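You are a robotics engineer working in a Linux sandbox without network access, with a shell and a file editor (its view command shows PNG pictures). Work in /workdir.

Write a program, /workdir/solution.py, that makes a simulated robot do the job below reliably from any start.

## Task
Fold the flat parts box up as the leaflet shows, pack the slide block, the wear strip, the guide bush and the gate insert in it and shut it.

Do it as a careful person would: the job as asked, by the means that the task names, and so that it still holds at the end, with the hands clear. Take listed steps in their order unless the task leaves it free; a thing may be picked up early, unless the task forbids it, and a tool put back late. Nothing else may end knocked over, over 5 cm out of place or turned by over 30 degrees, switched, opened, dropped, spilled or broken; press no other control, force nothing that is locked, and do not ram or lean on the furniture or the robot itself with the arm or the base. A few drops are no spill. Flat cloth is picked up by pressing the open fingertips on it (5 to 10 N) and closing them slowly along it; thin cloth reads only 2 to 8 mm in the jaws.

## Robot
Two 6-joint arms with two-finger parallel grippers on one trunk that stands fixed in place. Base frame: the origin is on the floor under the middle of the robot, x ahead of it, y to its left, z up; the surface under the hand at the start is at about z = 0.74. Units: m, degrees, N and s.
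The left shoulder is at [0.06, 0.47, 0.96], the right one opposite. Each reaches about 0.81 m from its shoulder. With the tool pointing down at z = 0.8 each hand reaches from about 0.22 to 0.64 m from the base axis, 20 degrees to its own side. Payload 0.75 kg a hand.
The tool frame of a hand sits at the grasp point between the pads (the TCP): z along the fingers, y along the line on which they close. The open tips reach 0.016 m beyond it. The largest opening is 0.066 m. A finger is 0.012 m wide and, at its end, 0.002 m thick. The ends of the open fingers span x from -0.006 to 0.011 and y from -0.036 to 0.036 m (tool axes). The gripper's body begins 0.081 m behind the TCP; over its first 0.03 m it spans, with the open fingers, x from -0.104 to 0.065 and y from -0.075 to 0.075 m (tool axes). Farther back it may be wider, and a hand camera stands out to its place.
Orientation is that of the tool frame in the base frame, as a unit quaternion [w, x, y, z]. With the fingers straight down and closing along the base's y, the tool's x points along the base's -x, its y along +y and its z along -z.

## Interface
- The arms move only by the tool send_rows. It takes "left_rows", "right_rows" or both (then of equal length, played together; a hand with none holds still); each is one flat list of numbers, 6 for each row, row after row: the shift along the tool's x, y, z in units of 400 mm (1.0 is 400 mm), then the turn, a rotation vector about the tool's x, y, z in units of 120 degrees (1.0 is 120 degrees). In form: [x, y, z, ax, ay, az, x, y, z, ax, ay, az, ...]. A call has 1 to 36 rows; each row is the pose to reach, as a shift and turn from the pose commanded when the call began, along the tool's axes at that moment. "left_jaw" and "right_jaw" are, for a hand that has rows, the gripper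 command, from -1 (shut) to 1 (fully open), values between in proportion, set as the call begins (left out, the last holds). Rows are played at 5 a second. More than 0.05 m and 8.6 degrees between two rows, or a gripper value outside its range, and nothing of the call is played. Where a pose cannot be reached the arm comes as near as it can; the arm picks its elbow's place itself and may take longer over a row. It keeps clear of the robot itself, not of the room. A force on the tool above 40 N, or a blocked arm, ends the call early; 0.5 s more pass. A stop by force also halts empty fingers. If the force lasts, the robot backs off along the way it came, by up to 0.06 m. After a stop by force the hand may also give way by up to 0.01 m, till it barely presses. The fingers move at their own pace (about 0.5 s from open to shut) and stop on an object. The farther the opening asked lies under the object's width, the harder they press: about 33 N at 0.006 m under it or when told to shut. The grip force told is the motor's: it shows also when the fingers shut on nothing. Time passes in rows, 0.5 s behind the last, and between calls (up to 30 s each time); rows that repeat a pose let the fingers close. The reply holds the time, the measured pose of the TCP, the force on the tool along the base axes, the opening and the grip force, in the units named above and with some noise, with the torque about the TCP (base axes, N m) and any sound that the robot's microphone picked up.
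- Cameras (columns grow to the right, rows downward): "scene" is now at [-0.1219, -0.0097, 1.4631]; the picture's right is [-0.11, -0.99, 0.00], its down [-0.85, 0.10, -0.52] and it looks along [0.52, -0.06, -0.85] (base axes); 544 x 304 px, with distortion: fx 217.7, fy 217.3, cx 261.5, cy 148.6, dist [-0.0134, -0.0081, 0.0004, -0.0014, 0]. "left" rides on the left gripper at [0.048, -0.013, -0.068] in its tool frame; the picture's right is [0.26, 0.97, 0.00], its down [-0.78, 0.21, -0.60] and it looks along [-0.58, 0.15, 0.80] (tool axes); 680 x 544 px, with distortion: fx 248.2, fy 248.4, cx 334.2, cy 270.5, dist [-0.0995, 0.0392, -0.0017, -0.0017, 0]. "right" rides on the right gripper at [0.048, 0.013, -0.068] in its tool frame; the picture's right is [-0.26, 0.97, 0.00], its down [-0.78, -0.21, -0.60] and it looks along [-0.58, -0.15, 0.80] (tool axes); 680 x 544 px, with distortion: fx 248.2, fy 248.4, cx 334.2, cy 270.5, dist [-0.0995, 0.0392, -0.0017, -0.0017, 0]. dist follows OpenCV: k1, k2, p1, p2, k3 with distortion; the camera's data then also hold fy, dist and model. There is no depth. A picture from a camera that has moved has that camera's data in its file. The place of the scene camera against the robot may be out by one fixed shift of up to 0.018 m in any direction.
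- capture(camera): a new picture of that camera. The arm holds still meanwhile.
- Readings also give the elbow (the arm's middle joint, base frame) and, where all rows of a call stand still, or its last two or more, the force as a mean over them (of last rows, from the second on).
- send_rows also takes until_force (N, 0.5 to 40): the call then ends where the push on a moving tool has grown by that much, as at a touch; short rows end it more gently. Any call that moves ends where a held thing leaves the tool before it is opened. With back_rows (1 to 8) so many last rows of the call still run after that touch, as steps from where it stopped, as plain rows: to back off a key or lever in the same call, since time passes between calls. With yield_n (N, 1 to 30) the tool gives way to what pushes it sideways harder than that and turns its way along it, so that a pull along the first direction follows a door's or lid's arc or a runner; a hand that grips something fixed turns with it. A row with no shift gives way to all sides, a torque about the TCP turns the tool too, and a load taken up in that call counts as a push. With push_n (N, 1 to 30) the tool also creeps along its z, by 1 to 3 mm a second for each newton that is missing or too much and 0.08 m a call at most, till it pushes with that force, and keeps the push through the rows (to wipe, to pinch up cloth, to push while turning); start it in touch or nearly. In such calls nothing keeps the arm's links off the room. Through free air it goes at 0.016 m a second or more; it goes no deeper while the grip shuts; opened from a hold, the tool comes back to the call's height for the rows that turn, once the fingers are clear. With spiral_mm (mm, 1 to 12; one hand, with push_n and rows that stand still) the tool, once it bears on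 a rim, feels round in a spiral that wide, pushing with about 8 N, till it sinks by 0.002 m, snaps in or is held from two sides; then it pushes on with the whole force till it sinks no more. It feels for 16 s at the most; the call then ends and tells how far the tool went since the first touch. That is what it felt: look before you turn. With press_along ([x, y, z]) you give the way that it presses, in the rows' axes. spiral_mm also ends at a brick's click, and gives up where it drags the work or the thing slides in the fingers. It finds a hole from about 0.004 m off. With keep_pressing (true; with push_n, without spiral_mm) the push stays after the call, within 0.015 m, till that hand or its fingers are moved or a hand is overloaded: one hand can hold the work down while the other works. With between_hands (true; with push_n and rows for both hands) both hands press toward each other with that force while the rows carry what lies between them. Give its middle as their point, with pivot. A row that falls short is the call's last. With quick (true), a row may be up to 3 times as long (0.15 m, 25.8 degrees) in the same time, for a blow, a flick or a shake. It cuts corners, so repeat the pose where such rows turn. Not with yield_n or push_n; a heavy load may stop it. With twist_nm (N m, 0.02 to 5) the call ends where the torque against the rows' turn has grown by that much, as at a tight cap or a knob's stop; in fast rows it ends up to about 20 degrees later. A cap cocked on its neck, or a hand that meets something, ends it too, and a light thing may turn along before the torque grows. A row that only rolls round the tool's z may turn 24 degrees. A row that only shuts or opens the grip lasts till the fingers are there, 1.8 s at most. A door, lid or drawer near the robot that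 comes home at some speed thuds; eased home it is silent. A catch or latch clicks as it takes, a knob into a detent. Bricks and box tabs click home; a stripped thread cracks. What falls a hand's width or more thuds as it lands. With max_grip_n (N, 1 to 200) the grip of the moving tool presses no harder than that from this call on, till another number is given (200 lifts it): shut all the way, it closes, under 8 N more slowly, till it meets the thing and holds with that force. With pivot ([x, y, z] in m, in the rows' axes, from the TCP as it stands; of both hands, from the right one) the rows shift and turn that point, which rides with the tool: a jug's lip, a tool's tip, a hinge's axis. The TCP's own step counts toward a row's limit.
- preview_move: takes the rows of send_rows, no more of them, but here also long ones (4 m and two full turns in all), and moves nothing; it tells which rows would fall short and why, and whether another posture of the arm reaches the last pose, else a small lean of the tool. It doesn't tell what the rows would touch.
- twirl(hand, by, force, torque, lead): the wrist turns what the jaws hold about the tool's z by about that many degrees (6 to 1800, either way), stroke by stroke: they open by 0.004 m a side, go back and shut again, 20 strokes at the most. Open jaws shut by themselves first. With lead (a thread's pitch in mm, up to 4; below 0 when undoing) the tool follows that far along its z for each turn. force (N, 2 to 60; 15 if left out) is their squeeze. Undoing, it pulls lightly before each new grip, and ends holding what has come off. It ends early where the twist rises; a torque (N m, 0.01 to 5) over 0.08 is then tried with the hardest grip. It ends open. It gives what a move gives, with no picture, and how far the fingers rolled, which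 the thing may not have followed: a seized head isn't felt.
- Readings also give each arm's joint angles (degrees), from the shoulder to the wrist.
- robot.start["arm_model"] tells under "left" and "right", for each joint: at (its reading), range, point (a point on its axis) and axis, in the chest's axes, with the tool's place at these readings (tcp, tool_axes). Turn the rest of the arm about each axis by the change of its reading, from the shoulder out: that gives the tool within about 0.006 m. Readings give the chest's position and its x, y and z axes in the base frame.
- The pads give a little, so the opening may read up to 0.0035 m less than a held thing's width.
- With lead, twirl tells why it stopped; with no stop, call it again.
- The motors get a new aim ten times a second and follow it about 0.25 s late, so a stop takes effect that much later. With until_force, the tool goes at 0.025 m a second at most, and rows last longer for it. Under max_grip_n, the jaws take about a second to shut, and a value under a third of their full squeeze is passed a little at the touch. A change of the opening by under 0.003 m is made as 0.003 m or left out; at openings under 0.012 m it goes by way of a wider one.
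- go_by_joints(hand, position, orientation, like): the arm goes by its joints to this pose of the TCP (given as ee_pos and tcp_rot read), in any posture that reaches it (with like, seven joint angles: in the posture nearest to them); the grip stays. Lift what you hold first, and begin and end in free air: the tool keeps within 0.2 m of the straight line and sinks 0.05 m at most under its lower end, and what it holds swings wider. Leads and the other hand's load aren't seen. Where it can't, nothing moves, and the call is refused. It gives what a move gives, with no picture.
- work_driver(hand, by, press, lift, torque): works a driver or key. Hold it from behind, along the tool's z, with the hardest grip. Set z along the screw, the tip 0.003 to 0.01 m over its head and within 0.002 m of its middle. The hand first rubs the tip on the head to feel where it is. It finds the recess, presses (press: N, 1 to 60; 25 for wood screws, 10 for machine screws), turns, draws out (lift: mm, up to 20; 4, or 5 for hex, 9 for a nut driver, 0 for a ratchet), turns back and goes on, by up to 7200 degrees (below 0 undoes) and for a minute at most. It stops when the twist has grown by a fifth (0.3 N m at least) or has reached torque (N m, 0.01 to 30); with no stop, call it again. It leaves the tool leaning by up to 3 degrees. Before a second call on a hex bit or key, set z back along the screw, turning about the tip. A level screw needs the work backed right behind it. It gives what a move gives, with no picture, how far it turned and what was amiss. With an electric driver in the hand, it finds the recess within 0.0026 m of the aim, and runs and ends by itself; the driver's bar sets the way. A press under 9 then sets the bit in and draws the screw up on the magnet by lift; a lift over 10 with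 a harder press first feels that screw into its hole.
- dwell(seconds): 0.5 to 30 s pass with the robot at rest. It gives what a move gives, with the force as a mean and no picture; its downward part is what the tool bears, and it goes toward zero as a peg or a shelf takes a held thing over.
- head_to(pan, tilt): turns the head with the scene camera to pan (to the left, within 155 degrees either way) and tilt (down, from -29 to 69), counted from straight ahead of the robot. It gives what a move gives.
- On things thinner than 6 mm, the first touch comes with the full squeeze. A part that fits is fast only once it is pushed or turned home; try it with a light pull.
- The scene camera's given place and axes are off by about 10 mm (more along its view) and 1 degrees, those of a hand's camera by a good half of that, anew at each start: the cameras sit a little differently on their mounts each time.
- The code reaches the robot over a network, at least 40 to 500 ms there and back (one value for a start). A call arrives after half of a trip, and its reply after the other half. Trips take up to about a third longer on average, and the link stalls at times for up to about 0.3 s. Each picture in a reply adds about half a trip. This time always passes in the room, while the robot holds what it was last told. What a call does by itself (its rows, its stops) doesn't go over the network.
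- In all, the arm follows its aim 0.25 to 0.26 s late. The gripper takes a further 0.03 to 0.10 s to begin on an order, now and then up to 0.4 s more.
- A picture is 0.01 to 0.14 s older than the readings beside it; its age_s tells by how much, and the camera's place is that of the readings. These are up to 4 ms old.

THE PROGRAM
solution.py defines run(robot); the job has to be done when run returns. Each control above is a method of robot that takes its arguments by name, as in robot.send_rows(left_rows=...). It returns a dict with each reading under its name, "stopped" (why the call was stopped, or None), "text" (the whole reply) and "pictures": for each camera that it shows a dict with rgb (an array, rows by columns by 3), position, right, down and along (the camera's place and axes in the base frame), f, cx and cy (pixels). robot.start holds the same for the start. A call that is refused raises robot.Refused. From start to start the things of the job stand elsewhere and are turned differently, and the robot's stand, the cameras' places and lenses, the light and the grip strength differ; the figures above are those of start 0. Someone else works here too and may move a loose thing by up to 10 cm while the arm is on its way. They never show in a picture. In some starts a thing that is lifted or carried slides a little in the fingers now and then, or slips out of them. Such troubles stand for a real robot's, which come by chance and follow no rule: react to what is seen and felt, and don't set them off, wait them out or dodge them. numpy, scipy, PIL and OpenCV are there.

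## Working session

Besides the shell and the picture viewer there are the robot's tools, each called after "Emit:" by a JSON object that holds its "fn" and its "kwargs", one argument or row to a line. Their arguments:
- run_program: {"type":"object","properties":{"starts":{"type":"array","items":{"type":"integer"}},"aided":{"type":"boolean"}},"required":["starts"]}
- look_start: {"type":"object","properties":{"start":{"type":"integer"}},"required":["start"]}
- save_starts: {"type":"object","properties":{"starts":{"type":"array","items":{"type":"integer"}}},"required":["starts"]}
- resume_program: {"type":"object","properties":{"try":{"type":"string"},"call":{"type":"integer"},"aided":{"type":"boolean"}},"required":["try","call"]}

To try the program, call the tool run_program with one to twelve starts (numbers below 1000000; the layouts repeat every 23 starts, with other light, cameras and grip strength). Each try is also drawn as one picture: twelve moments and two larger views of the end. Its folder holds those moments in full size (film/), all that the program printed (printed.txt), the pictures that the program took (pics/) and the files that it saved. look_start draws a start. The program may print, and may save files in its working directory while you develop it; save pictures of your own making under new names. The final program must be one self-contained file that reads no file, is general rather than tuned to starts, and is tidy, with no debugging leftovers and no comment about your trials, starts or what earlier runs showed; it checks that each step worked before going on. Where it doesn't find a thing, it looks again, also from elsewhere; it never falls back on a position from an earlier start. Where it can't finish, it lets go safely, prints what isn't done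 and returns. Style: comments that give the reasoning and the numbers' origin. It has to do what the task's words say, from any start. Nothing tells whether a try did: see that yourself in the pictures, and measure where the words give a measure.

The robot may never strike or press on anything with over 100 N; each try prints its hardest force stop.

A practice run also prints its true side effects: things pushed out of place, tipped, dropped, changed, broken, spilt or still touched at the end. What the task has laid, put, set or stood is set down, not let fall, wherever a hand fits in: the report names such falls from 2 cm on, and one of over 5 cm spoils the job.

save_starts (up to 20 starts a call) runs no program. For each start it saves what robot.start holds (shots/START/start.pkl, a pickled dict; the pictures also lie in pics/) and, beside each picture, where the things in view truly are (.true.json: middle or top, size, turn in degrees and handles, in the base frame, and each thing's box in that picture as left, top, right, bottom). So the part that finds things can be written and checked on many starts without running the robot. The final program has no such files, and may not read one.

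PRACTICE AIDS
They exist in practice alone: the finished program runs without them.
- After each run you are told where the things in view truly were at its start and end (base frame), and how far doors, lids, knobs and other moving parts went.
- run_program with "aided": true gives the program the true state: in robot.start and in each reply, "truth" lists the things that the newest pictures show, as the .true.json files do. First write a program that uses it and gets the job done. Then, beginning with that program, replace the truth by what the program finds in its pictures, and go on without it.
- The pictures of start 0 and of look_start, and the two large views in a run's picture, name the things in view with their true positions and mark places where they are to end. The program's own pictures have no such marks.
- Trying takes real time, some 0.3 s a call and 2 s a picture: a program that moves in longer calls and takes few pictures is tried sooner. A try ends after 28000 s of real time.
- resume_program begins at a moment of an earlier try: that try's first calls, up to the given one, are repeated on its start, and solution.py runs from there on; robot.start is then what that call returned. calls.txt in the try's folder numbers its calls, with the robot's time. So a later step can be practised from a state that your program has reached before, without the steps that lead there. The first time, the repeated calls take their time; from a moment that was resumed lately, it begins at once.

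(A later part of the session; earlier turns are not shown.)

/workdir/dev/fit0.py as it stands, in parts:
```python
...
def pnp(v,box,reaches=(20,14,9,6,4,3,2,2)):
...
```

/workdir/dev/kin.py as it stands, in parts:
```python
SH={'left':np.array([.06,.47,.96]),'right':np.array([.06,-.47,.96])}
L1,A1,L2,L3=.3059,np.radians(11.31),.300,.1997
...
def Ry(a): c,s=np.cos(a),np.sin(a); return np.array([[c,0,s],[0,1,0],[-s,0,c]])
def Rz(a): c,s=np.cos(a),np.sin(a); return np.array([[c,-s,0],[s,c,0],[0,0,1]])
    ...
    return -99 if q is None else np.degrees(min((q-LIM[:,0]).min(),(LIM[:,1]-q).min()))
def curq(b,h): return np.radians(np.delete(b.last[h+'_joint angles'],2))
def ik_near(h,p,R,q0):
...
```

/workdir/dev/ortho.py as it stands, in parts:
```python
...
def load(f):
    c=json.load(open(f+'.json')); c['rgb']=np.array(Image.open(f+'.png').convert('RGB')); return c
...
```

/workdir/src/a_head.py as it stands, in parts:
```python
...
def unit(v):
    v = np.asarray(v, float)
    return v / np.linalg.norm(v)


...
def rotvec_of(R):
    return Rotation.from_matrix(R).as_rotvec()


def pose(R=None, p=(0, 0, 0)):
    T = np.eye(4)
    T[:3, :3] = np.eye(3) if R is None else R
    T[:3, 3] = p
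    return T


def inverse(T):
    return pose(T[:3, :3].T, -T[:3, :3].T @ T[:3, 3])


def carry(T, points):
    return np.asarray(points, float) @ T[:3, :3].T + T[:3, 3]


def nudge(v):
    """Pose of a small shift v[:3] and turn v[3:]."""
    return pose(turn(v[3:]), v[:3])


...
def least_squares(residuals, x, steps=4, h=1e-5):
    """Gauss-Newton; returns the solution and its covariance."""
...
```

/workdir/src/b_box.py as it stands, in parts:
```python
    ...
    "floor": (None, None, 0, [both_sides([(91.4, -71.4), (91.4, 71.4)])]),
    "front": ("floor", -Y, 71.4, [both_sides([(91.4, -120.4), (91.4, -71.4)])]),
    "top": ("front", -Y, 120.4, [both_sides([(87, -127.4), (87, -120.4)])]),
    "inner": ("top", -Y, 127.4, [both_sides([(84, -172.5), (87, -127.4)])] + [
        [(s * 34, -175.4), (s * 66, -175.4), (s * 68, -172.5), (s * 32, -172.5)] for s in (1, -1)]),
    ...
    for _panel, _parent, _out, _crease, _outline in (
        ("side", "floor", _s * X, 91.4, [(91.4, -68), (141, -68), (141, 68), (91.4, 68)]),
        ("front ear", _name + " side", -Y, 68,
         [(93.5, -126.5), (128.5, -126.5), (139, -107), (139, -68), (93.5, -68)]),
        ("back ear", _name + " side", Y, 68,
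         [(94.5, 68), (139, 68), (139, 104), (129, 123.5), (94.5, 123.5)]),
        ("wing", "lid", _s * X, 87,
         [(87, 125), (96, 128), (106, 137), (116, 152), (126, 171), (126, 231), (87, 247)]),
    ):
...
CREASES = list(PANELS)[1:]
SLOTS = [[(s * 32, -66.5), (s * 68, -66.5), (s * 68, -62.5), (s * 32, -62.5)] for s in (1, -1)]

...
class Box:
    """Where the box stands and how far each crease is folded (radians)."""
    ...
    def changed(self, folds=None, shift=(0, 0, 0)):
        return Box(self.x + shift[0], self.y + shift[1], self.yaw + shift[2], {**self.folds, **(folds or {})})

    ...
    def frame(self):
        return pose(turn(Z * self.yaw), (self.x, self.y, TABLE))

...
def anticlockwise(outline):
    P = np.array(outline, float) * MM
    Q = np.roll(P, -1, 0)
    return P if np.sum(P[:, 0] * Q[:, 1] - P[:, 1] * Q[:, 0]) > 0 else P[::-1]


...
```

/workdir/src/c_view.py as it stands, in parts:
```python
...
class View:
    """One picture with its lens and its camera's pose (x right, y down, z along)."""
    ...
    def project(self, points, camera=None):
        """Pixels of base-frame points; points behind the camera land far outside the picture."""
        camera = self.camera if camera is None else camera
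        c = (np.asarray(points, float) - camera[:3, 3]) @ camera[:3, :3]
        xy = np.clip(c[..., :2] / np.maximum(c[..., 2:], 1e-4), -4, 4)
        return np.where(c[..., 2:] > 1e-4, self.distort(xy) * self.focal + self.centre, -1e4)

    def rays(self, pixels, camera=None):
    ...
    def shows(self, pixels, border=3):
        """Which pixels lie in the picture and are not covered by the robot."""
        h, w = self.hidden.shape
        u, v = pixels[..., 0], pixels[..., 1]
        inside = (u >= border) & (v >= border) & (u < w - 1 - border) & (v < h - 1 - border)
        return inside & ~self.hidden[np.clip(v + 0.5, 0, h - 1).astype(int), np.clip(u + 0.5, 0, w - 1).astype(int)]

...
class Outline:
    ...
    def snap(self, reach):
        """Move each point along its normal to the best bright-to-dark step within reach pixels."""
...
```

```bash
cd /workdir; cat > /tmp/t.py <<'E'
exec(open('/workdir/dev/fit0.py').read())
acc=[]
res=.25
xs=np.arange(-150,150,res); ys=np.arange(-185,305,res)[::-1]
GX,GY=np.meshgrid(xs,ys); P=np.stack([GX*MM,GY*MM,GX*0+CARD],-1)
S=np.zeros(GX.shape+(3,)); Wt=np.zeros(GX.shape)
for s in (0,1,6):
    D=pickle.load(open(f'/tmp/cal{s}.pkl','rb'))
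    print(s,[round(d['good'],2) for d in D])
    for d in D:
        if d['good']<.68: continue
        v=View(d['pic']); v.camera=d['cam']; o,B=d['box']; box=Box(o[0],o[1],np.arctan2(B[1,0],B[0,0]))
        Q=carry(box.frame,P); u=v.project(Q).astype(np.float32)
        im=cv2.remap(v.rgb,u[...,0],u[...,1],cv2.INTER_CUBIC).astype(float)
        dd=Q-v.camera[:3,3]; r=np.linalg.norm(dd,axis=-1)
        ok=v.shows(u); w=ok*(-dd[...,2]/r)**4/r**4
        wh=np.median(im[ok&(np.abs(GX)<80)&(np.abs(GY)<100)],0)
        S+=im/wh*200*w[...,None]; Wt+=w
im=np.clip(S/(Wt[...,None]+1e-9),0,255).astype(np.uint8)
np.save('/tmp/rect.npy',im)
for n in PANELS:
    for pc in PANELS[n][3]:
        p=np.array([[(x+150)/res,(305-res-y)/res] for x,y in pc])
        cv2.polylines(im,[np.round(p*16).astype(np.int32)],True,(255,0,0),1,cv2.LINE_AA,4)
Image.fromarray(im[:1000]).save('/tmp/a.png'); Image.fromarray(im[1000:]).save('/tmp/b.png')
E
python3 /tmp/t.py
```

```text
0 [np.float64(0.92), np.float64(0.8), np.float64(0.81), np.float64(0.8), np.float64(0.78), np.float64(0.67), np.float64(0.75), np.float64(0.87), np.float64(0.74), np.float64(0.86), np.float64(0.85), np.float64(0.86), np.float64(0.8), np.float64(0.82), np.float64(0.84), np.float64(0.85), np.float64(0.7), np.float64(0.97), np.float64(0.49), np.float64(0.45), np.float64(0.82), np.float64(0.73), np.float64(0.49), np.float64(0.9), np.float64(0.87), np.float64(0.74), np.float64(0.9), np.float64(0.87)]
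1 [np.float64(0.81), np.float64(0.73), np.float64(0.64), np.float64(0.87), np.float64(0.78), np.float64(0.76), np.float64(0.82), np.float64(0.98), np.float64(0.94), np.float64(0.89), np.float64(0.72), np.float64(0.82), np.float64(0.87), np.float64(0.7), np.float64(0.78), np.float64(0.8), np.float64(0.82), np.float64(0.82), np.float64(0.71), np.float64(0.67), np.float64(0.97), np.float64(0.69), np.float64(0.73), np.float64(0.75), np.float64(0.76), np.float64(0.76), np.float64(0.78), np.float64(0.78)]
6 [np.float64(0.88), np.float64(0.69), np.float64(0.7), np.float64(0.73), np.float64(0.92), np.float64(0.73), np.float64(0.78), np.float64(0.77), np.float64(0.7), np.float64(0.87), np.float64(0.86), np.float64(0.68), np.float64(0.81), np.float64(0.82), np.float64(0.79), np.float64(0.89), np.float64(0.71), np.float64(0.73), np.float64(0.82), np.float64(0.8), np.float64(0.52), np.float64(0.72), np.float64(0.78), np.float64(0.81), np.float64(0.75), np.float64(0.36), np.float64(0.32), np.float64(0.79)]
```

View /tmp/a.png

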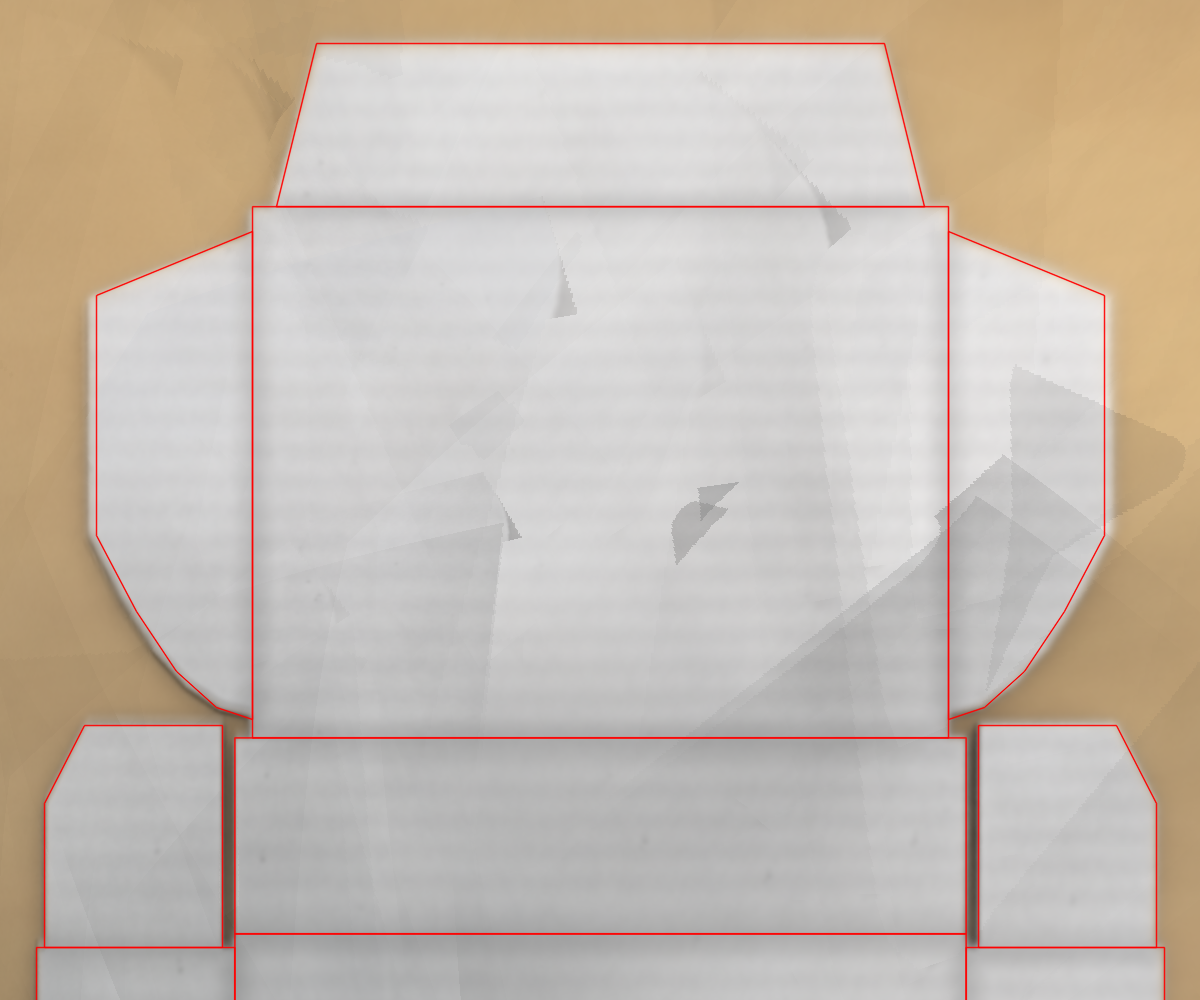

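View /tmp/b.png

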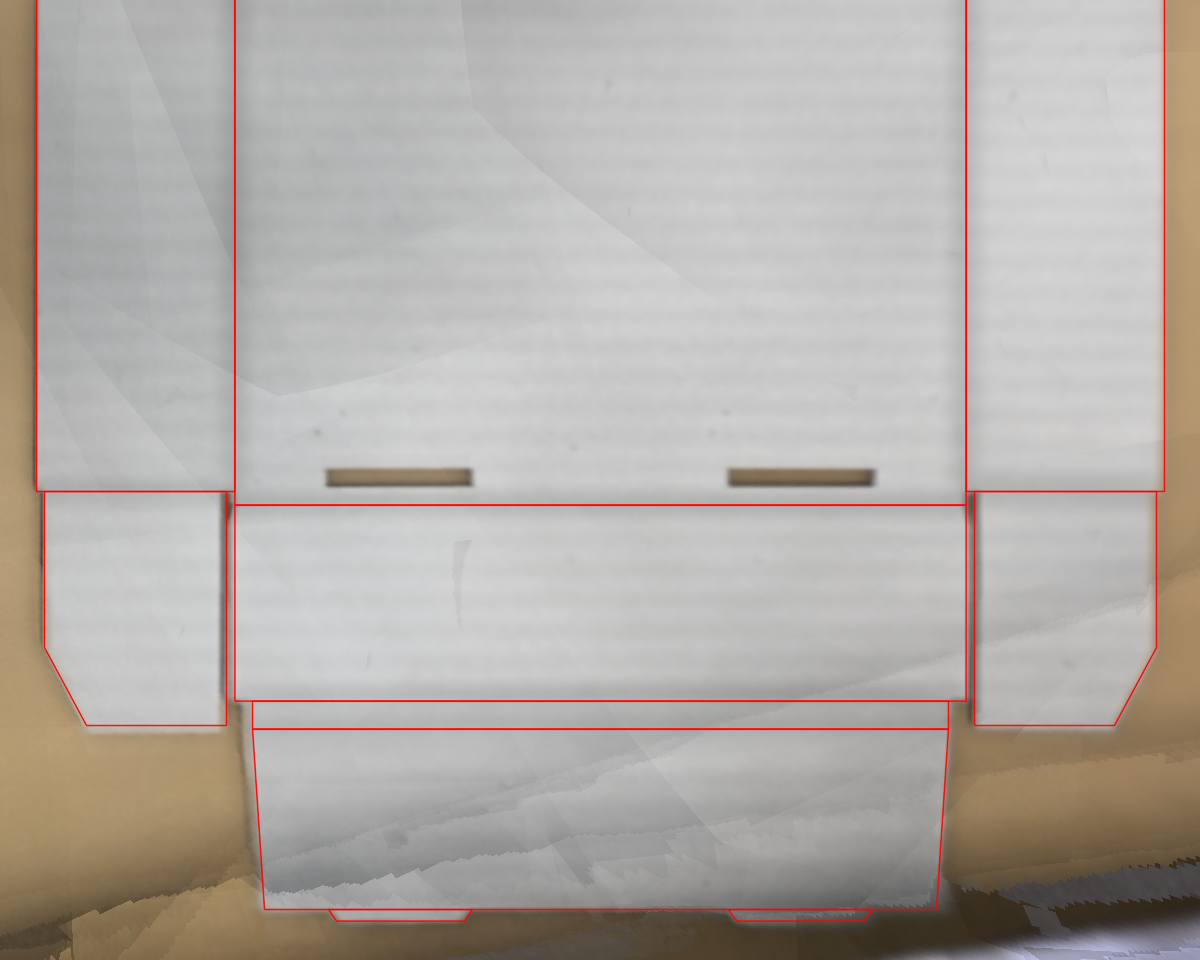

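```bash
cd /workdir; python3 - <<'E'
import json
for t in json.load(open('shots/18/pics/000_scene.true.json'))['things']:
    if 'box' in t['name']: print({k:v for k,v in t.items() if k not in('box',)})
E
cat > /tmp/t.py <<'E'
exec(open('/workdir/dev/fit0.py').read())
R={}
for s in (0,1,6):
    D=pickle.load(open(f'/tmp/cal{s}.pkl','rb'))
    for d in D:
        if d['good']<.6: continue
        v=View(d['pic']); v.camera=d['cam']; o,B=d['box']; box=Box(o[0],o[1],np.arctan2(B[1,0],B[0,0]))
        o,C=pnp(v,box,(4,3,2)); o.snap(4)
        ray=v.rays(o.targets)@box.frame[:3,:3]; c=carry(inverse(box.frame),v.camera[:3,3])
        P=c+ray*((CARD-c[2])/ray[:,2])[:,None]
        for k,n in enumerate(PANELS):
            for j,pc in enumerate(PANELS[n][3]+(SLOTS if n=='floor' else [])):
                Q=anticlockwise(pc)
                for a,b in zip(Q,np.roll(Q,-1,0)):
                    e=unit(b-a); nn=np.array([e[1],-e[0]]); L=np.linalg.norm(b-a)
                    t=(o.local[:,:2]-a)@e/L
                    m=(o.panel==k)&o.found&(np.abs((o.local[:,:2]-a)@nn)<1e-5)&(t>0)&(t<1)&(o.range<.25)&(-ray[:,2]>.6)
                    for tt,rr in zip(t[m],(P[m,:2]-a)@nn): R.setdefault((n,tuple((a/MM).round(1).tolist()),tuple((b/MM).round(1).tolist())),[]).append((tt,rr/MM))
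for k,v in R.items():
    v=np.array(v)
    if len(v)<12: continue
    print(k,len(v),' '.join('%.1f'%np.median(v[m,1]) if m.sum()>3 else '--' for m in (v[:,0]<.33,(v[:,0]>=.33)&(v[:,0]<=.67),v[:,0]>.67)))
E
python3 /tmp/t.py
```

```text
{'name': 'flat parts box', 'centre': [0.332, -0.125, 0.741], 'size': [0.183, 0.143, 0.003], 'yaw': -91.0, 'tilt': 0, 'foot_top_z': [0.74, 0.743]}
{'name': 'flat parts box inside', 'top': [0.334, -0.125, 0.743], 'size': [0.156, 0.106], 'yaw': -91.0}
{'name': 'flat parts box back wall', 'centre': [0.429, -0.126, 0.741], 'moves': 'turns', 'axis': [-0.01, -1.0, 0.0], 'pivot': [0.404, -0.126, 0.741], 'now': -0.0, 'shut_open': [90.0, 0.0]}
{'name': 'flat parts box front wall', 'centre': [0.236, -0.124, 0.741], 'moves': 'turns', 'axis': [0.01, 1.0, 0.0], 'pivot': [0.261, -0.124, 0.741], 'now': -0.0, 'shut_open': [90.0, 0.0]}
{'name': 'flat parts box left side', 'centre': [0.333, -0.009, 0.741], 'moves': 'turns', 'axis': [1.0, -0.01, 0.0], 'pivot': [0.333, -0.033, 0.741], 'now': 0.0, 'shut_open': [90.0, 0.0]}
{'name': 'flat parts box right side', 'centre': [0.331, -0.241, 0.741], 'moves': 'turns', 'axis': [-1.0, 0.01, 0.0], 'pivot': [0.331, -0.216, 0.741], 'now': 0.0, 'shut_open': [90.0, 0.0]}
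{'name': 'flat parts box wall top', 'centre': [0.208, -0.124, 0.741], 'moves': 'turns', 'axis': [0.01, 1.0, 0.0], 'pivot': [0.212, -0.124, 0.741], 'now': -0.0, 'shut_open': [90.0, 0.0]}
{'name': 'flat parts box left back ear', 'centre': [0.429, -0.01, 0.741], 'handles': [[0.45, -0.02, 0.741]], 'moves': 'turns', 'axis': [-0.01, -1.0, 0.0], 'pivot': [0.402, -0.009, 0.741], 'now': 0.0, 'shut_open': [90.0, 0.0]}
{'name': 'flat parts box left front ear', 'centre': [0.236, -0.008, 0.741], 'handles': [[0.213, -0.017, 0.741]], 'moves': 'turns', 'axis': [0.01, 1.0, 0.0], 'pivot': [0.265, -0.007, 0.741], 'now': -0.0, 'shut_open': [90.0, 0.0]}
{'name': 'flat parts box inner wall', 'centre': [0.181, -0.123, 0.741], 'handles': [[0.165, -0.123, 0.741]], 'moves': 'turns', 'axis': [0.01, 1.0, 0.0], 'pivot': [0.205, -0.123, 0.741], 'now': 0.0, 'shut_open': [90.0, 0.0]}
{'name': 'flat parts box right back ear', 'centre': [0.427, -0.242, 0.741], 'handles': [[0.448, -0.238, 0.741]], 'moves': 'turns', 'axis': [-0.01, -1.0, 0.0], 'pivot': [0.399, -0.242, 0.741], 'now': 0.0, 'shut_open': [90.0, 0.0]}
{'name': 'flat parts box right front ear', 'centre': [0.234, -0.24, 0.741], 'handles': [[0.211, -0.235, 0.741]], 'moves': 'turns', 'axis': [0.01, 1.0, 0.0], 'pivot': [0.263, -0.241, 0.741], 'now': -0.0, 'shut_open': [90.0, 0.0]}
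('floor', (91.4, -71.4), (91.4, 71.4)) 55 -0.3 -- 0.3
('floor', (-91.4, 71.4), (-91.4, -71.4)) 83 0.4 -- 0.4
('back', (91.4, 71.4), (91.4, 120.4)) 341 -0.1 -0.1 -0.1
('back', (91.4, 120.4), (-91.4, 120.4)) 69 0.2 -- 0.1
('back', (-91.4, 120.4), (-91.4, 71.4)) 631 0.0 0.1 0.0
('lid', (87.0, 120.4), (87.0, 253.2)) 24 0.1 -- --
('right side', (141.0, -68.0), (141.0, 68.0)) 548 -0.4 -0.2 -0.3
('right side', (141.0, 68.0), (91.4, 68.0)) 46 0.9 -- 0.3
('right back ear', (139.0, 68.0), (139.0, 104.0)) 184 -0.3 -0.1 -0.1
('right back ear', (139.0, 104.0), (129.0, 123.5)) 84 0.1 0.2 0.1
('right back ear', (129.0, 123.5), (94.5, 123.5)) 150 0.6 0.6 0.6
('right back ear', (94.5, 123.5), (94.5, 68.0)) 361 -0.1 -0.1 -0.0
('right wing', (87.0, 125.0), (96.0, 128.0)) 40 -1.1 -- -0.6
('right wing', (96.0, 128.0), (106.0, 137.0)) 60 -0.4 0.3 0.5
('right wing', (106.0, 137.0), (116.0, 152.0)) 66 0.7 1.5 1.5
('right wing', (116.0, 152.0), (126.0, 171.0)) 32 1.8 1.9 1.9
('left side', (-91.4, 68.0), (-141.0, 68.0)) 68 0.2 -- -0.0
('left side', (-141.0, 68.0), (-141.0, -68.0)) 1276 -0.4 -0.2 -0.1
('left back ear', (-129.0, 123.5), (-139.0, 104.0)) 165 0.1 -0.0 -0.0
('left back ear', (-139.0, 104.0), (-139.0, 68.0)) 375 -0.3 -0.3 -0.3
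('left back ear', (-94.5, 68.0), (-94.5, 123.5)) 656 -0.2 -0.1 -0.2
('floor', (32.0, -66.5), (68.0, -66.5)) 255 0.2 0.3 0.3
('floor', (68.0, -66.5), (68.0, -62.5)) 28 -- 0.2 --
('floor', (68.0, -62.5), (32.0, -62.5)) 278 0.1 0.1 0.2
('floor', (32.0, -62.5), (32.0, -66.5)) 34 -- 0.1 --
('floor', (-32.0, -62.5), (-68.0, -62.5)) 353 0.2 0.2 0.2
('floor', (-68.0, -62.5), (-68.0, -66.5)) 40 -- 0.6 --
('floor', (-68.0, -66.5), (-32.0, -66.5)) 331 0.4 0.3 0.3
('floor', (-32.0, -66.5), (-32.0, -62.5)) 38 -- 0.1 --
('front', (91.4, -120.4), (91.4, -71.4)) 143 0.4 0.6 0.6
('front', (-91.4, -71.4), (-91.4, -120.4)) 280 0.7 0.7 1.3
('front', (-91.4, -120.4), (91.4, -120.4)) 16 -0.3 -- -0.2
('lid', (-87.0, 253.2), (-87.0, 120.4)) 45 0.3 -- 0.4
('right front ear', (139.0, -107.0), (139.0, -68.0)) 60 -0.8 -0.7 -0.6
('right front ear', (93.5, -68.0), (93.5, -126.5)) 155 -0.8 -0.8 -0.5
('left side', (-141.0, -68.0), (-91.4, -68.0)) 30 -- -- 0.2
('left front ear', (-93.5, -126.5), (-93.5, -68.0)) 323 -1.4 -1.3 -1.1
('left back ear', (-94.5, 123.5), (-129.0, 123.5)) 297 0.4 0.3 0.3
('left wing', (-126.0, 171.0), (-116.0, 152.0)) 80 1.2 1.4 1.5
('left wing', (-116.0, 152.0), (-106.0, 137.0)) 110 1.1 1.2 0.6
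('left wing', (-106.0, 137.0), (-96.0, 128.0)) 114 0.6 0.4 -0.2
('left wing', (-96.0, 128.0), (-87.0, 125.0)) 85 -0.4 -- -0.8
('inner', (84.0, -172.5), (87.0, -127.4)) 14 -- 0.7 0.3
('right side', (91.4, -68.0), (141.0, -68.0)) 12 0.1 -- --
('right front ear', (93.5, -126.5), (128.5, -126.5)) 12 0.5 -- --
('top', (-87.0, -120.4), (-87.0, -127.4)) 12 -- 1.8 --
('left wing', (-87.0, 247.0), (-126.0, 231.0)) 39 -0.4 -0.1 0.0
('left wing', (-126.0, 231.0), (-126.0, 171.0)) 78 2.1 1.6 1.5
('left front ear', (-139.0, -68.0), (-139.0, -107.0)) 128 0.0 0.1 -0.0
('left front ear', (-128.5, -126.5), (-93.5, -126.5)) 45 0.7 0.8 0.8
('inner', (-87.0, -127.4), (-84.0, -172.5)) 32 0.6 0.9 --
('left front ear', (-139.0, -107.0), (-128.5, -126.5)) 33 -0.0 0.3 0.5
```

```bash
cd /workdir; python3 - <<'E'
s=open('src/b_box.py').read()
s=s.replace("[(91.4, -68), (141, -68), (141, 68), (91.4, 68)]","[(91.4, -68.1), (140.7, -68.1), (140.7, 68.1), (91.4, 68.1)]")
s=s.replace("[(93.5, -126.5), (128.5, -126.5), (139, -107), (139, -68), (93.5, -68)]","[(94.5, -127.2), (128.6, -127.2), (138.8, -107), (138.8, -68), (94.5, -68)]")
s=s.replace("[(94.5, 68), (139, 68), (139, 104), (129, 123.5), (94.5, 123.5)]","[(94.5, 68), (138.8, 68), (138.8, 104.4), (128.8, 124), (94.5, 124)]")
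s=s.replace("[(87, 125), (96, 128), (106, 137), (116, 152), (126, 171), (126, 231), (87, 247)]","[(87, 126), (96, 128.4), (106.4, 136.6), (117.3, 151.3), (127.8, 171), (127.8, 230.3), (87, 246.7)]")
s=s.replace("[(91.4, -120.4), (91.4, -71.4)]","[(91.8, -120.4), (91.8, -71.4)]").replace("[(87, -127.4), (87, -120.4)]","[(87.7, -127.4), (87.7, -120.4)]").replace("[(84, -172.5), (87, -127.4)]","[(84.6, -172.5), (87.7, -127.4)]")
s=s.replace("SLOTS = [[(s * 32, -66.5), (s * 68, -66.5), (s * 68, -62.5), (s * 32, -62.5)]","SLOTS = [[(s * 31.8, -66.8), (s * 68.3, -66.8), (s * 68.3, -62.3), (s * 31.8, -62.3)]")
open('src/b_box.py','w').write(s)
E
cat > /tmp/t2.py <<'E'
exec(open('/workdir/dev/fit0.py').read())
for s in (0,1,6):
    D=pickle.load(open(f'/tmp/cal{s}.pkl','rb'))
    for d in D:
        v=View(d['pic']); d['given']=v.camera.copy(); v.camera=d['cam']; o,B=d['box']; box=Box(o[0],o[1],np.arctan2(B[1,0],B[0,0]))
        o,C=pnp(v,box,(6,4,3,2,2)); d['cam']=v.camera; d['C']=C; d['good']=np.mean(o.found&(np.abs(o.offset)<1)); d['n']=len(o.found)
    print(s,[round(float(d['good']),2) for d in D])
    pickle.dump(D,open(f'/tmp/cal{s}.pkl','wb'))
E
python3 /tmp/t2.py
cat > dev/armfit.py <<'E'
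exec(open('/workdir/dev/fit0.py').read())
exec(open('/workdir/dev/kin.py').read().split('def curq')[0])
def chain(h,q):
    g=1 if h=='right' else -1
    R=Rz(g*q[0]); ax=[g*Z,R@Y]; pts=[SH[h],SH[h]]
    e=SH[h]+R@Ry(q[1]+A1)@[0,0,L1]; ax.append(R@Y); pts.append(e)
    R=R@Ry(q[1]+q[2]); w=e+R@[0,0,L2]; ax.append(g*R[:,2]); pts.append(w)
    R=R@Rz(g*q[3]); ax.append(R@Y); pts.append(w)
    R=R@Ry(q[4]); ax.append(g*R[:,2]); pts.append(w); R=R@Rz(g*q[5])
    p=w+R[:,2]*L3
    masses=[(.79,1,SH[h]+.7*(e-SH[h])),(.32,2,e+.35*(w-e)),(.41,3,e+.84*(w-e)),(.115,4,w+R[:,2]*.046),(.6,5,w+R@[.005,0,.11])]
    tau=np.array([sum(ax[j]@np.cross(c-pts[j],-9.81*m*Z) for m,k,c in masses if k>=j) for j in range(6)])
    return pose(R,p),tau
def fit(s,mode,verbose=True):
    D=[d for d in pickle.load(open(f'/tmp/cal{s}.pkl','rb')) if d['good']>.72]
    o,B=D[0]['box']; box=Box(o[0],o[1],np.arctan2(B[1,0],B[0,0]))
    for d in D:
        d['tau']=chain(d['h'],d['q'])[1]; d['T']=pose(d['pose'][1],d['pose'][0]); d['F']=chain(d['h'],d['q'])[0]
        d['W']=np.linalg.inv(np.linalg.cholesky(d['C']*9+np.diag([.0005]*3+[.002]*3)**2))
    pri=np.r_[[.05]*6,[.01]*3,[.03]*3,np.array([0,.02,.02,.05,.05,0])*('k' in mode)+1e-7,np.array([.01]*6)*('b' in mode)+1e-7,np.array([.01]*6)*('d' in mode)+1e-7,[.003*('s' in mode)+1e-7]*3,[.02*('s' in mode)+1e-7]*3]
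    n=len(pri)
    def errs(x):
        F=box.changed(shift=x[-3:]).frame; E=[]
        for d in D:
            p=x[:n] if d['h']=='left' else x[n:2*n]
            q=d['q']+p[:6]+p[12:18]*d['tau']+p[18:24]*np.tanh(d['tau']/.05)+p[24:30]*np.sign(d['qc']-d['q0'])
            cam=pose(None,SH[d['h']])@nudge(p[30:36])@pose(None,-SH[d['h']])@chain(d['h'],q)[0]@inverse(d['F'])@d['given']@nudge(p[6:12])
            M=inverse(F@inverse(box.frame)@d['cam'])@cam
            E.append(np.r_[M[:3,3],rotvec_of(M[:3,:3])])
        return np.array(E)
    def res(x): return np.r_[np.concatenate([d['W']@e for d,e in zip(D,errs(x))]),x[:n]/pri,x[n:2*n]/pri,x[-3:]/[.0004,.0004,.005]]
    x,C=least_squares(res,np.zeros(2*n+3),3,1e-6)
    E=errs(x)
    for k,h in enumerate(('left','right')):
        m=np.array([d['h']==h for d in D]); p=x[k*n:k*n+n]
        print(s,mode,h,'rms mm %.2f deg %.2f'%(np.sqrt((E[m,:3]**2).sum(1).mean())/MM,np.sqrt((E[m,3:]**2).sum(1).mean())/DEG),end=' ')
        if verbose: print('off',p[:6]/DEG,'cam',p[6:9]/MM,p[9:12]/DEG,'k',(p[12:18]/DEG).round(2).tolist(),'b',p[18:24]/DEG,'d',p[24:30]/DEG,'s',p[30:33]/MM,p[33:36]/DEG,end='')
        print()
if __name__=='__main__':
  for mode in ('','k','kb','kbd'):
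    for s in (0,1,6): fit(s,mode)
E
time python3 dev/armfit.py
```

```text
0 [1.0, 0.93, 0.9, 0.99, 0.98, 0.98, 0.88, 0.98, 0.98, 0.93, 1.0, 0.92, 0.99, 0.94, 0.99, 1.0, 0.9, 0.99, 0.95, 0.64, 0.9, 0.92, 0.56, 0.99, 1.0, 0.87, 1.0, 0.92]
1 [1.0, 0.91, 0.87, 0.94, 1.0, 0.97, 0.97, 0.98, 0.98, 0.98, 0.95, 0.99, 0.88, 0.99, 0.93, 0.98, 0.9, 0.95, 0.98, 0.94, 1.0, 0.71, 0.89, 0.93, 0.91, 0.94, 0.96, 0.9]
6 [1.0, 0.87, 0.89, 0.94, 1.0, 0.94, 0.97, 0.98, 0.95, 0.98, 0.98, 0.75, 0.98, 0.93, 0.93, 0.99, 0.85, 0.95, 0.95, 0.92, 0.54, 0.91, 0.81, 1.0, 0.87, 0.33, 0.36, 0.93]
0  left rms mm 3.10 deg 0.69 off [ 1.   0.6 -0.9 -4.6  2.2 -0.1] cam [-0.2 -1.4  1.4] [-0.4  0.4 -0.4] k [0.0, -0.0, -0.0, 0.0, 0.0, -0.0] b [ 0.  0. -0.  0.  0. -0.] d [-0. -0.  0. -0. -0.  0.] s [ 0. -0.  0.] [ 0. -0. -0.]
0  right rms mm 2.03 deg 0.44 off [-0.3  0.5 -1.1  0.3  2.2  0.2] cam [-5.  -3.5  6.1] [-0.1  0.4  0.6] k [0.0, -0.0, -0.0, -0.0, 0.0, 0.0] b [ 0.  0. -0. -0.  0.  0.] d [-0. -0.  0.  0. -0. -0.] s [0. 0. 0.] [-0. -0. -0.]
1  left rms mm 1.59 deg 0.37 off [ 0.5  0.2 -0.3  0.  -1.3 -3.2] cam [2.  2.5 4.4] [-0.7 -0.1  0.9] k [0.0, 0.0, 0.0, -0.0, 0.0, 0.0] b [ 0.  0. -0. -0.  0.  0.] d [ 0.  0. -0.  0. -0. -0.] s [-0.  0. -0.] [ 0. -0. -0.]
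1  right rms mm 1.79 deg 0.40 off [ 1.3  0.4 -0.4 -3.2 -0.6  1.9] cam [ 2.3  0.7 -4.8] [-0.7  0.4  0.9] k [0.0, -0.0, -0.0, -0.0, 0.0, 0.0] b [ 0.  0. -0. -0.  0.  0.] d [-0.  0.  0.  0.  0.  0.] s [ 0.  0. -0.] [-0. -0.  0.]
6  left rms mm 1.62 deg 0.19 off [-0.  -0.5  0.6 -0.4  0.5 -0.7] cam [  0.7   1.8 -19.2] [ 0.2 -0.1  0.4] k [0.0, -0.0, -0.0, 0.0, -0.0, 0.0] b [ 0. -0.  0.  0. -0.  0.] d [-0. -0.  0.  0. -0. -0.] s [ 0.  0. -0.] [-0.  0.  0.]
6  right rms mm 2.02 deg 0.50 off [ 1.  -0.1  0.2 -1.5 -0.9 -3.6] cam [-2.9 -2.2 -9.2] [-0.2  0.5 -1.1] k [0.0, 0.0, -0.0, 0.0, -0.0, -0.0] b [ 0. -0.  0.  0. -0. -0.] d [ 0. -0. -0. -0. -0.  0.] s [-0. -0. -0.] [-0.  0.  0.]
0 k left rms mm 3.00 deg 0.67 off [ 0.9  1.3 -0.5 -4.6  2.3 -0.1] cam [-0.  -1.9  1.9] [-0.4  0.4 -0.4] k [0.0, -0.07, -0.15, 0.39, 0.8, -0.0] b [ 0.  0. -0.  0. -0. -0.] d [-0.  0. -0.  0. -0.  0.] s [ 0. -0.  0.] [ 0. -0. -0.]
0 k right rms mm 1.93 deg 0.40 off [-0.3  1.4 -1.3  0.2  2.3  0.2] cam [-5.2 -2.8  5.2] [-0.1  0.5  0.7] k [0.0, -0.08, -0.03, -0.58, 0.11, -0.0] b [ 0.  0. -0. -0.  0. -0.] d [-0. -0.  0. -0.  0. -0.] s [0. 0. 0.] [ 0. -0. -0.]
1 k left rms mm 1.61 deg 0.37 off [ 0.5 -0.3 -1.3  0.  -1.5 -3. ] cam [1.8 1.7 5.6] [-0.6 -0.1  0.9] k [0.0, 0.01, 0.46, 0.11, 0.22, 0.0] b [ 0. -0. -0.  0. -0.  0.] d [ 0. -0.  0.  0. -0.  0.] s [-0.  0. -0.] [-0. -0. -0.]
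1 k right rms mm 1.76 deg 0.39 off [ 1.3  0.6 -0.5 -3.3 -0.6  1.8] cam [ 2.3  0.8 -5. ] [-0.7  0.4  0.9] k [0.0, -0.02, 0.0, -0.15, 0.0, 0.0] b [ 0.  0. -0. -0.  0.  0.] d [-0.  0.  0.  0.  0.  0.] s [0. 0. 0.] [-0. -0.  0.]
6 k left rms mm 1.58 deg 0.19 off [-0.1 -0.4  1.  -0.3  0.6 -0.8] cam [  0.8   1.6 -19.1] [ 0.2 -0.   0.4] k [0.0, -0.0, -0.19, 0.48, 0.11, -0.0] b [ 0. -0.  0.  0. -0. -0.] d [-0.  0.  0.  0. -0. -0.] s [ 0.  0. -0.] [-0.  0.  0.]
6 k right rms mm 2.09 deg 0.52 off [ 1.  -0.3  0.2 -1.5 -0.8 -3.6] cam [-2.9 -2.5 -8.7] [-0.2  0.5 -1.1] k [0.0, 0.01, -0.01, 0.49, 0.16, -0.0] b [ 0. -0.  0. -0. -0. -0.] d [ 0. -0. -0.  0. -0.  0.] s [-0. -0. -0.] [-0.  0.  0.]
0 kb left rms mm 2.95 deg 0.64 off [ 0.9  1.2 -0.5 -4.5  2.3 -0.1] cam [ 0.1 -2.2  2.4] [-0.4  0.3 -0.4] k [0.0, -0.07, -0.14, 0.43, 1.25, -0.0] b [ 0.   0.  -0.   0.1 -0.1 -0.8] d [-0.  0. -0.  0.  0. -0.] s [ 0. -0.  0.] [ 0. -0. -0.]
0 kb right rms mm 1.93 deg 0.40 off [-0.3  1.3 -1.3  0.2  2.3  0.3] cam [-5.2 -2.7  5.2] [-0.1  0.5  0.7] k [0.0, -0.08, -0.01, -0.57, -0.01, -0.0] b [ 0.   0.1 -0.1 -0.   0.  -0.1] d [-0. -0.  0. -0.  0. -0.] s [0. 0. 0.] [ 0. -0. -0.]
1 kb left rms mm 1.62 deg 0.36 off [ 0.5 -0.1 -1.8 -0.  -1.5 -3. ] cam [1.8 1.7 5.6] [-0.6 -0.1  0.9] k [0.0, -0.01, 0.62, 0.09, 0.87, 0.0] b [ 0.  -0.  -0.1 -0.  -0.1  0.2] d [ 0. -0. -0.  0.  0. -0.] s [-0.  0. -0.] [-0. -0. -0.]
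1 kb right rms mm 1.76 deg 0.39 off [ 1.3  0.6 -0.5 -3.3 -0.6  1.8] cam [ 2.2  0.8 -5.1] [-0.7  0.4  0.9] k [0.0, -0.02, 0.0, -0.15, -0.06, 0.0] b [ 0.   0.  -0.  -0.   0.   0.1] d [-0.  0.  0.  0.  0. -0.] s [0. 0. 0.] [-0. -0.  0.]
6 kb left rms mm 1.56 deg 0.20 off [-0.1 -0.5  1.1 -0.2  0.6 -0.8] cam [  0.8   1.4 -18.6] [ 0.2 -0.1  0.4] k [0.0, -0.01, -0.2, 0.4, 0.46, -0.0] b [ 0.  -0.   0.   0.1 -0.1 -0.2] d [-0.  0.  0.  0. -0. -0.] s [-0.  0. -0.] [-0.  0.  0.]
6 kb right rms mm 2.08 deg 0.52 off [ 1.  -0.3  0.3 -1.5 -0.8 -3.6] cam [-2.8 -2.5 -8.8] [-0.2  0.4 -1.1] k [0.0, 0.01, -0.02, 0.52, 0.26, -0.0] b [ 0.  -0.   0.  -0.  -0.  -0.1] d [ 0. -0. -0. -0. -0.  0.] s [-0. -0. -0.] [-0.  0.  0.]
0 kbd left rms mm 2.95 deg 0.65 off [ 0.9  1.2 -0.5 -4.5  2.3 -0.1] cam [-0.  -2.3  2.5] [-0.4  0.3 -0.4] k [0.0, -0.09, -0.14, 0.49, 1.59, -0.0] b [ 0.   0.  -0.   0.1 -0.2 -0.9] d [ 0.   0.   0.   0.   0.1 -0. ] s [ 0. -0.  0.] [ 0. -0. -0.]
0 kbd right rms mm 1.87 deg 0.41 off [-0.3  1.3 -1.2  0.2  2.3  0.3] cam [-5.3 -2.5  5.1] [-0.1  0.5  0.7] k [0.0, -0.06, -0.03, -0.57, 0.19, -0.0] b [ 0.   0.1 -0.  -0.   0.  -0.1] d [-0. -0.  0. -0.  0. -0.] s [0. 0. 0.] [ 0.  0. -0.]
1 kbd left rms mm 1.59 deg 0.36 off [ 0.5 -0.2 -1.5 -0.  -1.6 -3. ] cam [1.8 1.8 5.6] [-0.6 -0.1  1. ] k [0.0, -0.0, 0.56, 0.02, 1.43, 0.0] b [ 0.  -0.  -0.1  0.  -0.3  0.3] d [ 0.  -0.1 -0.1  0.   0.  -0. ] s [-0.  0. -0.] [-0. -0. -0.]
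1 kbd right rms mm 1.72 deg 0.39 off [ 1.3  0.7 -0.6 -3.2 -0.6  1.8] cam [ 2.2  1.  -5.3] [-0.7  0.3  0.9] k [0.0, -0.02, 0.04, 0.03, -0.01, 0.0] b [ 0.   0.  -0.  -0.   0.   0.1] d [-0.  0.  0.  0.  0. -0.] s [0. 0. 0.] [-0. -0.  0.]
6 kbd left rms mm 1.51 deg 0.20 off [-0.1 -0.3  0.5 -0.2  0.6 -0.8] cam [  0.8   1.3 -18.6] [ 0.2 -0.1  0.5] k [0.0, -0.03, -0.01, 0.57, 0.03, -0.0] b [ 0.  -0.   0.   0.1 -0.  -0.3] d [-0.   0.  -0.   0.  -0.1 -0. ] s [-0.  0. -0.] [-0.  0.  0.]
6 kbd right rms mm 2.08 deg 0.53 off [ 1.  -0.2  0.4 -1.5 -0.8 -3.6] cam [-2.9 -2.5 -8.8] [-0.2  0.5 -1.1] k [0.0, -0.0, -0.07, 0.53, 0.36, -0.0] b [ 0.  -0.   0.  -0.  -0.1 -0.1] d [ 0. -0. -0.  0. -0.  0.] s [-0. -0. -0.] [-0.  0.  0.]
real	0m42.951s
user	0m46.416s
sys	0m0.268s
```

```bash
cd /workdir; cat > /tmp/t.py <<'E'
exec(open('/workdir/dev/fit0.py').read())
ims=[]
for s in (0,1,6):
    D=pickle.load(open(f'/tmp/cal{s}.pkl','rb'))
    row=[]
    for h in ('left','right'):
        A=np.array([d['pic']['rgb'] for d in D if d['h']==h]).astype(float)
        im=np.percentile(A,80,axis=0)
        im=(255*(im/255)**.6).astype(np.uint8)
        row.append(cv2.resize(im[200:480,140:540],None,fx=1.6,fy=1.6,interpolation=cv2.INTER_CUBIC))
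    ims.append(np.hstack(row))
Image.fromarray(np.vstack(ims[:2]+ims[2:])).save('/tmp/a.png')
E
python3 /tmp/t.py
```

```text
(no output)
```

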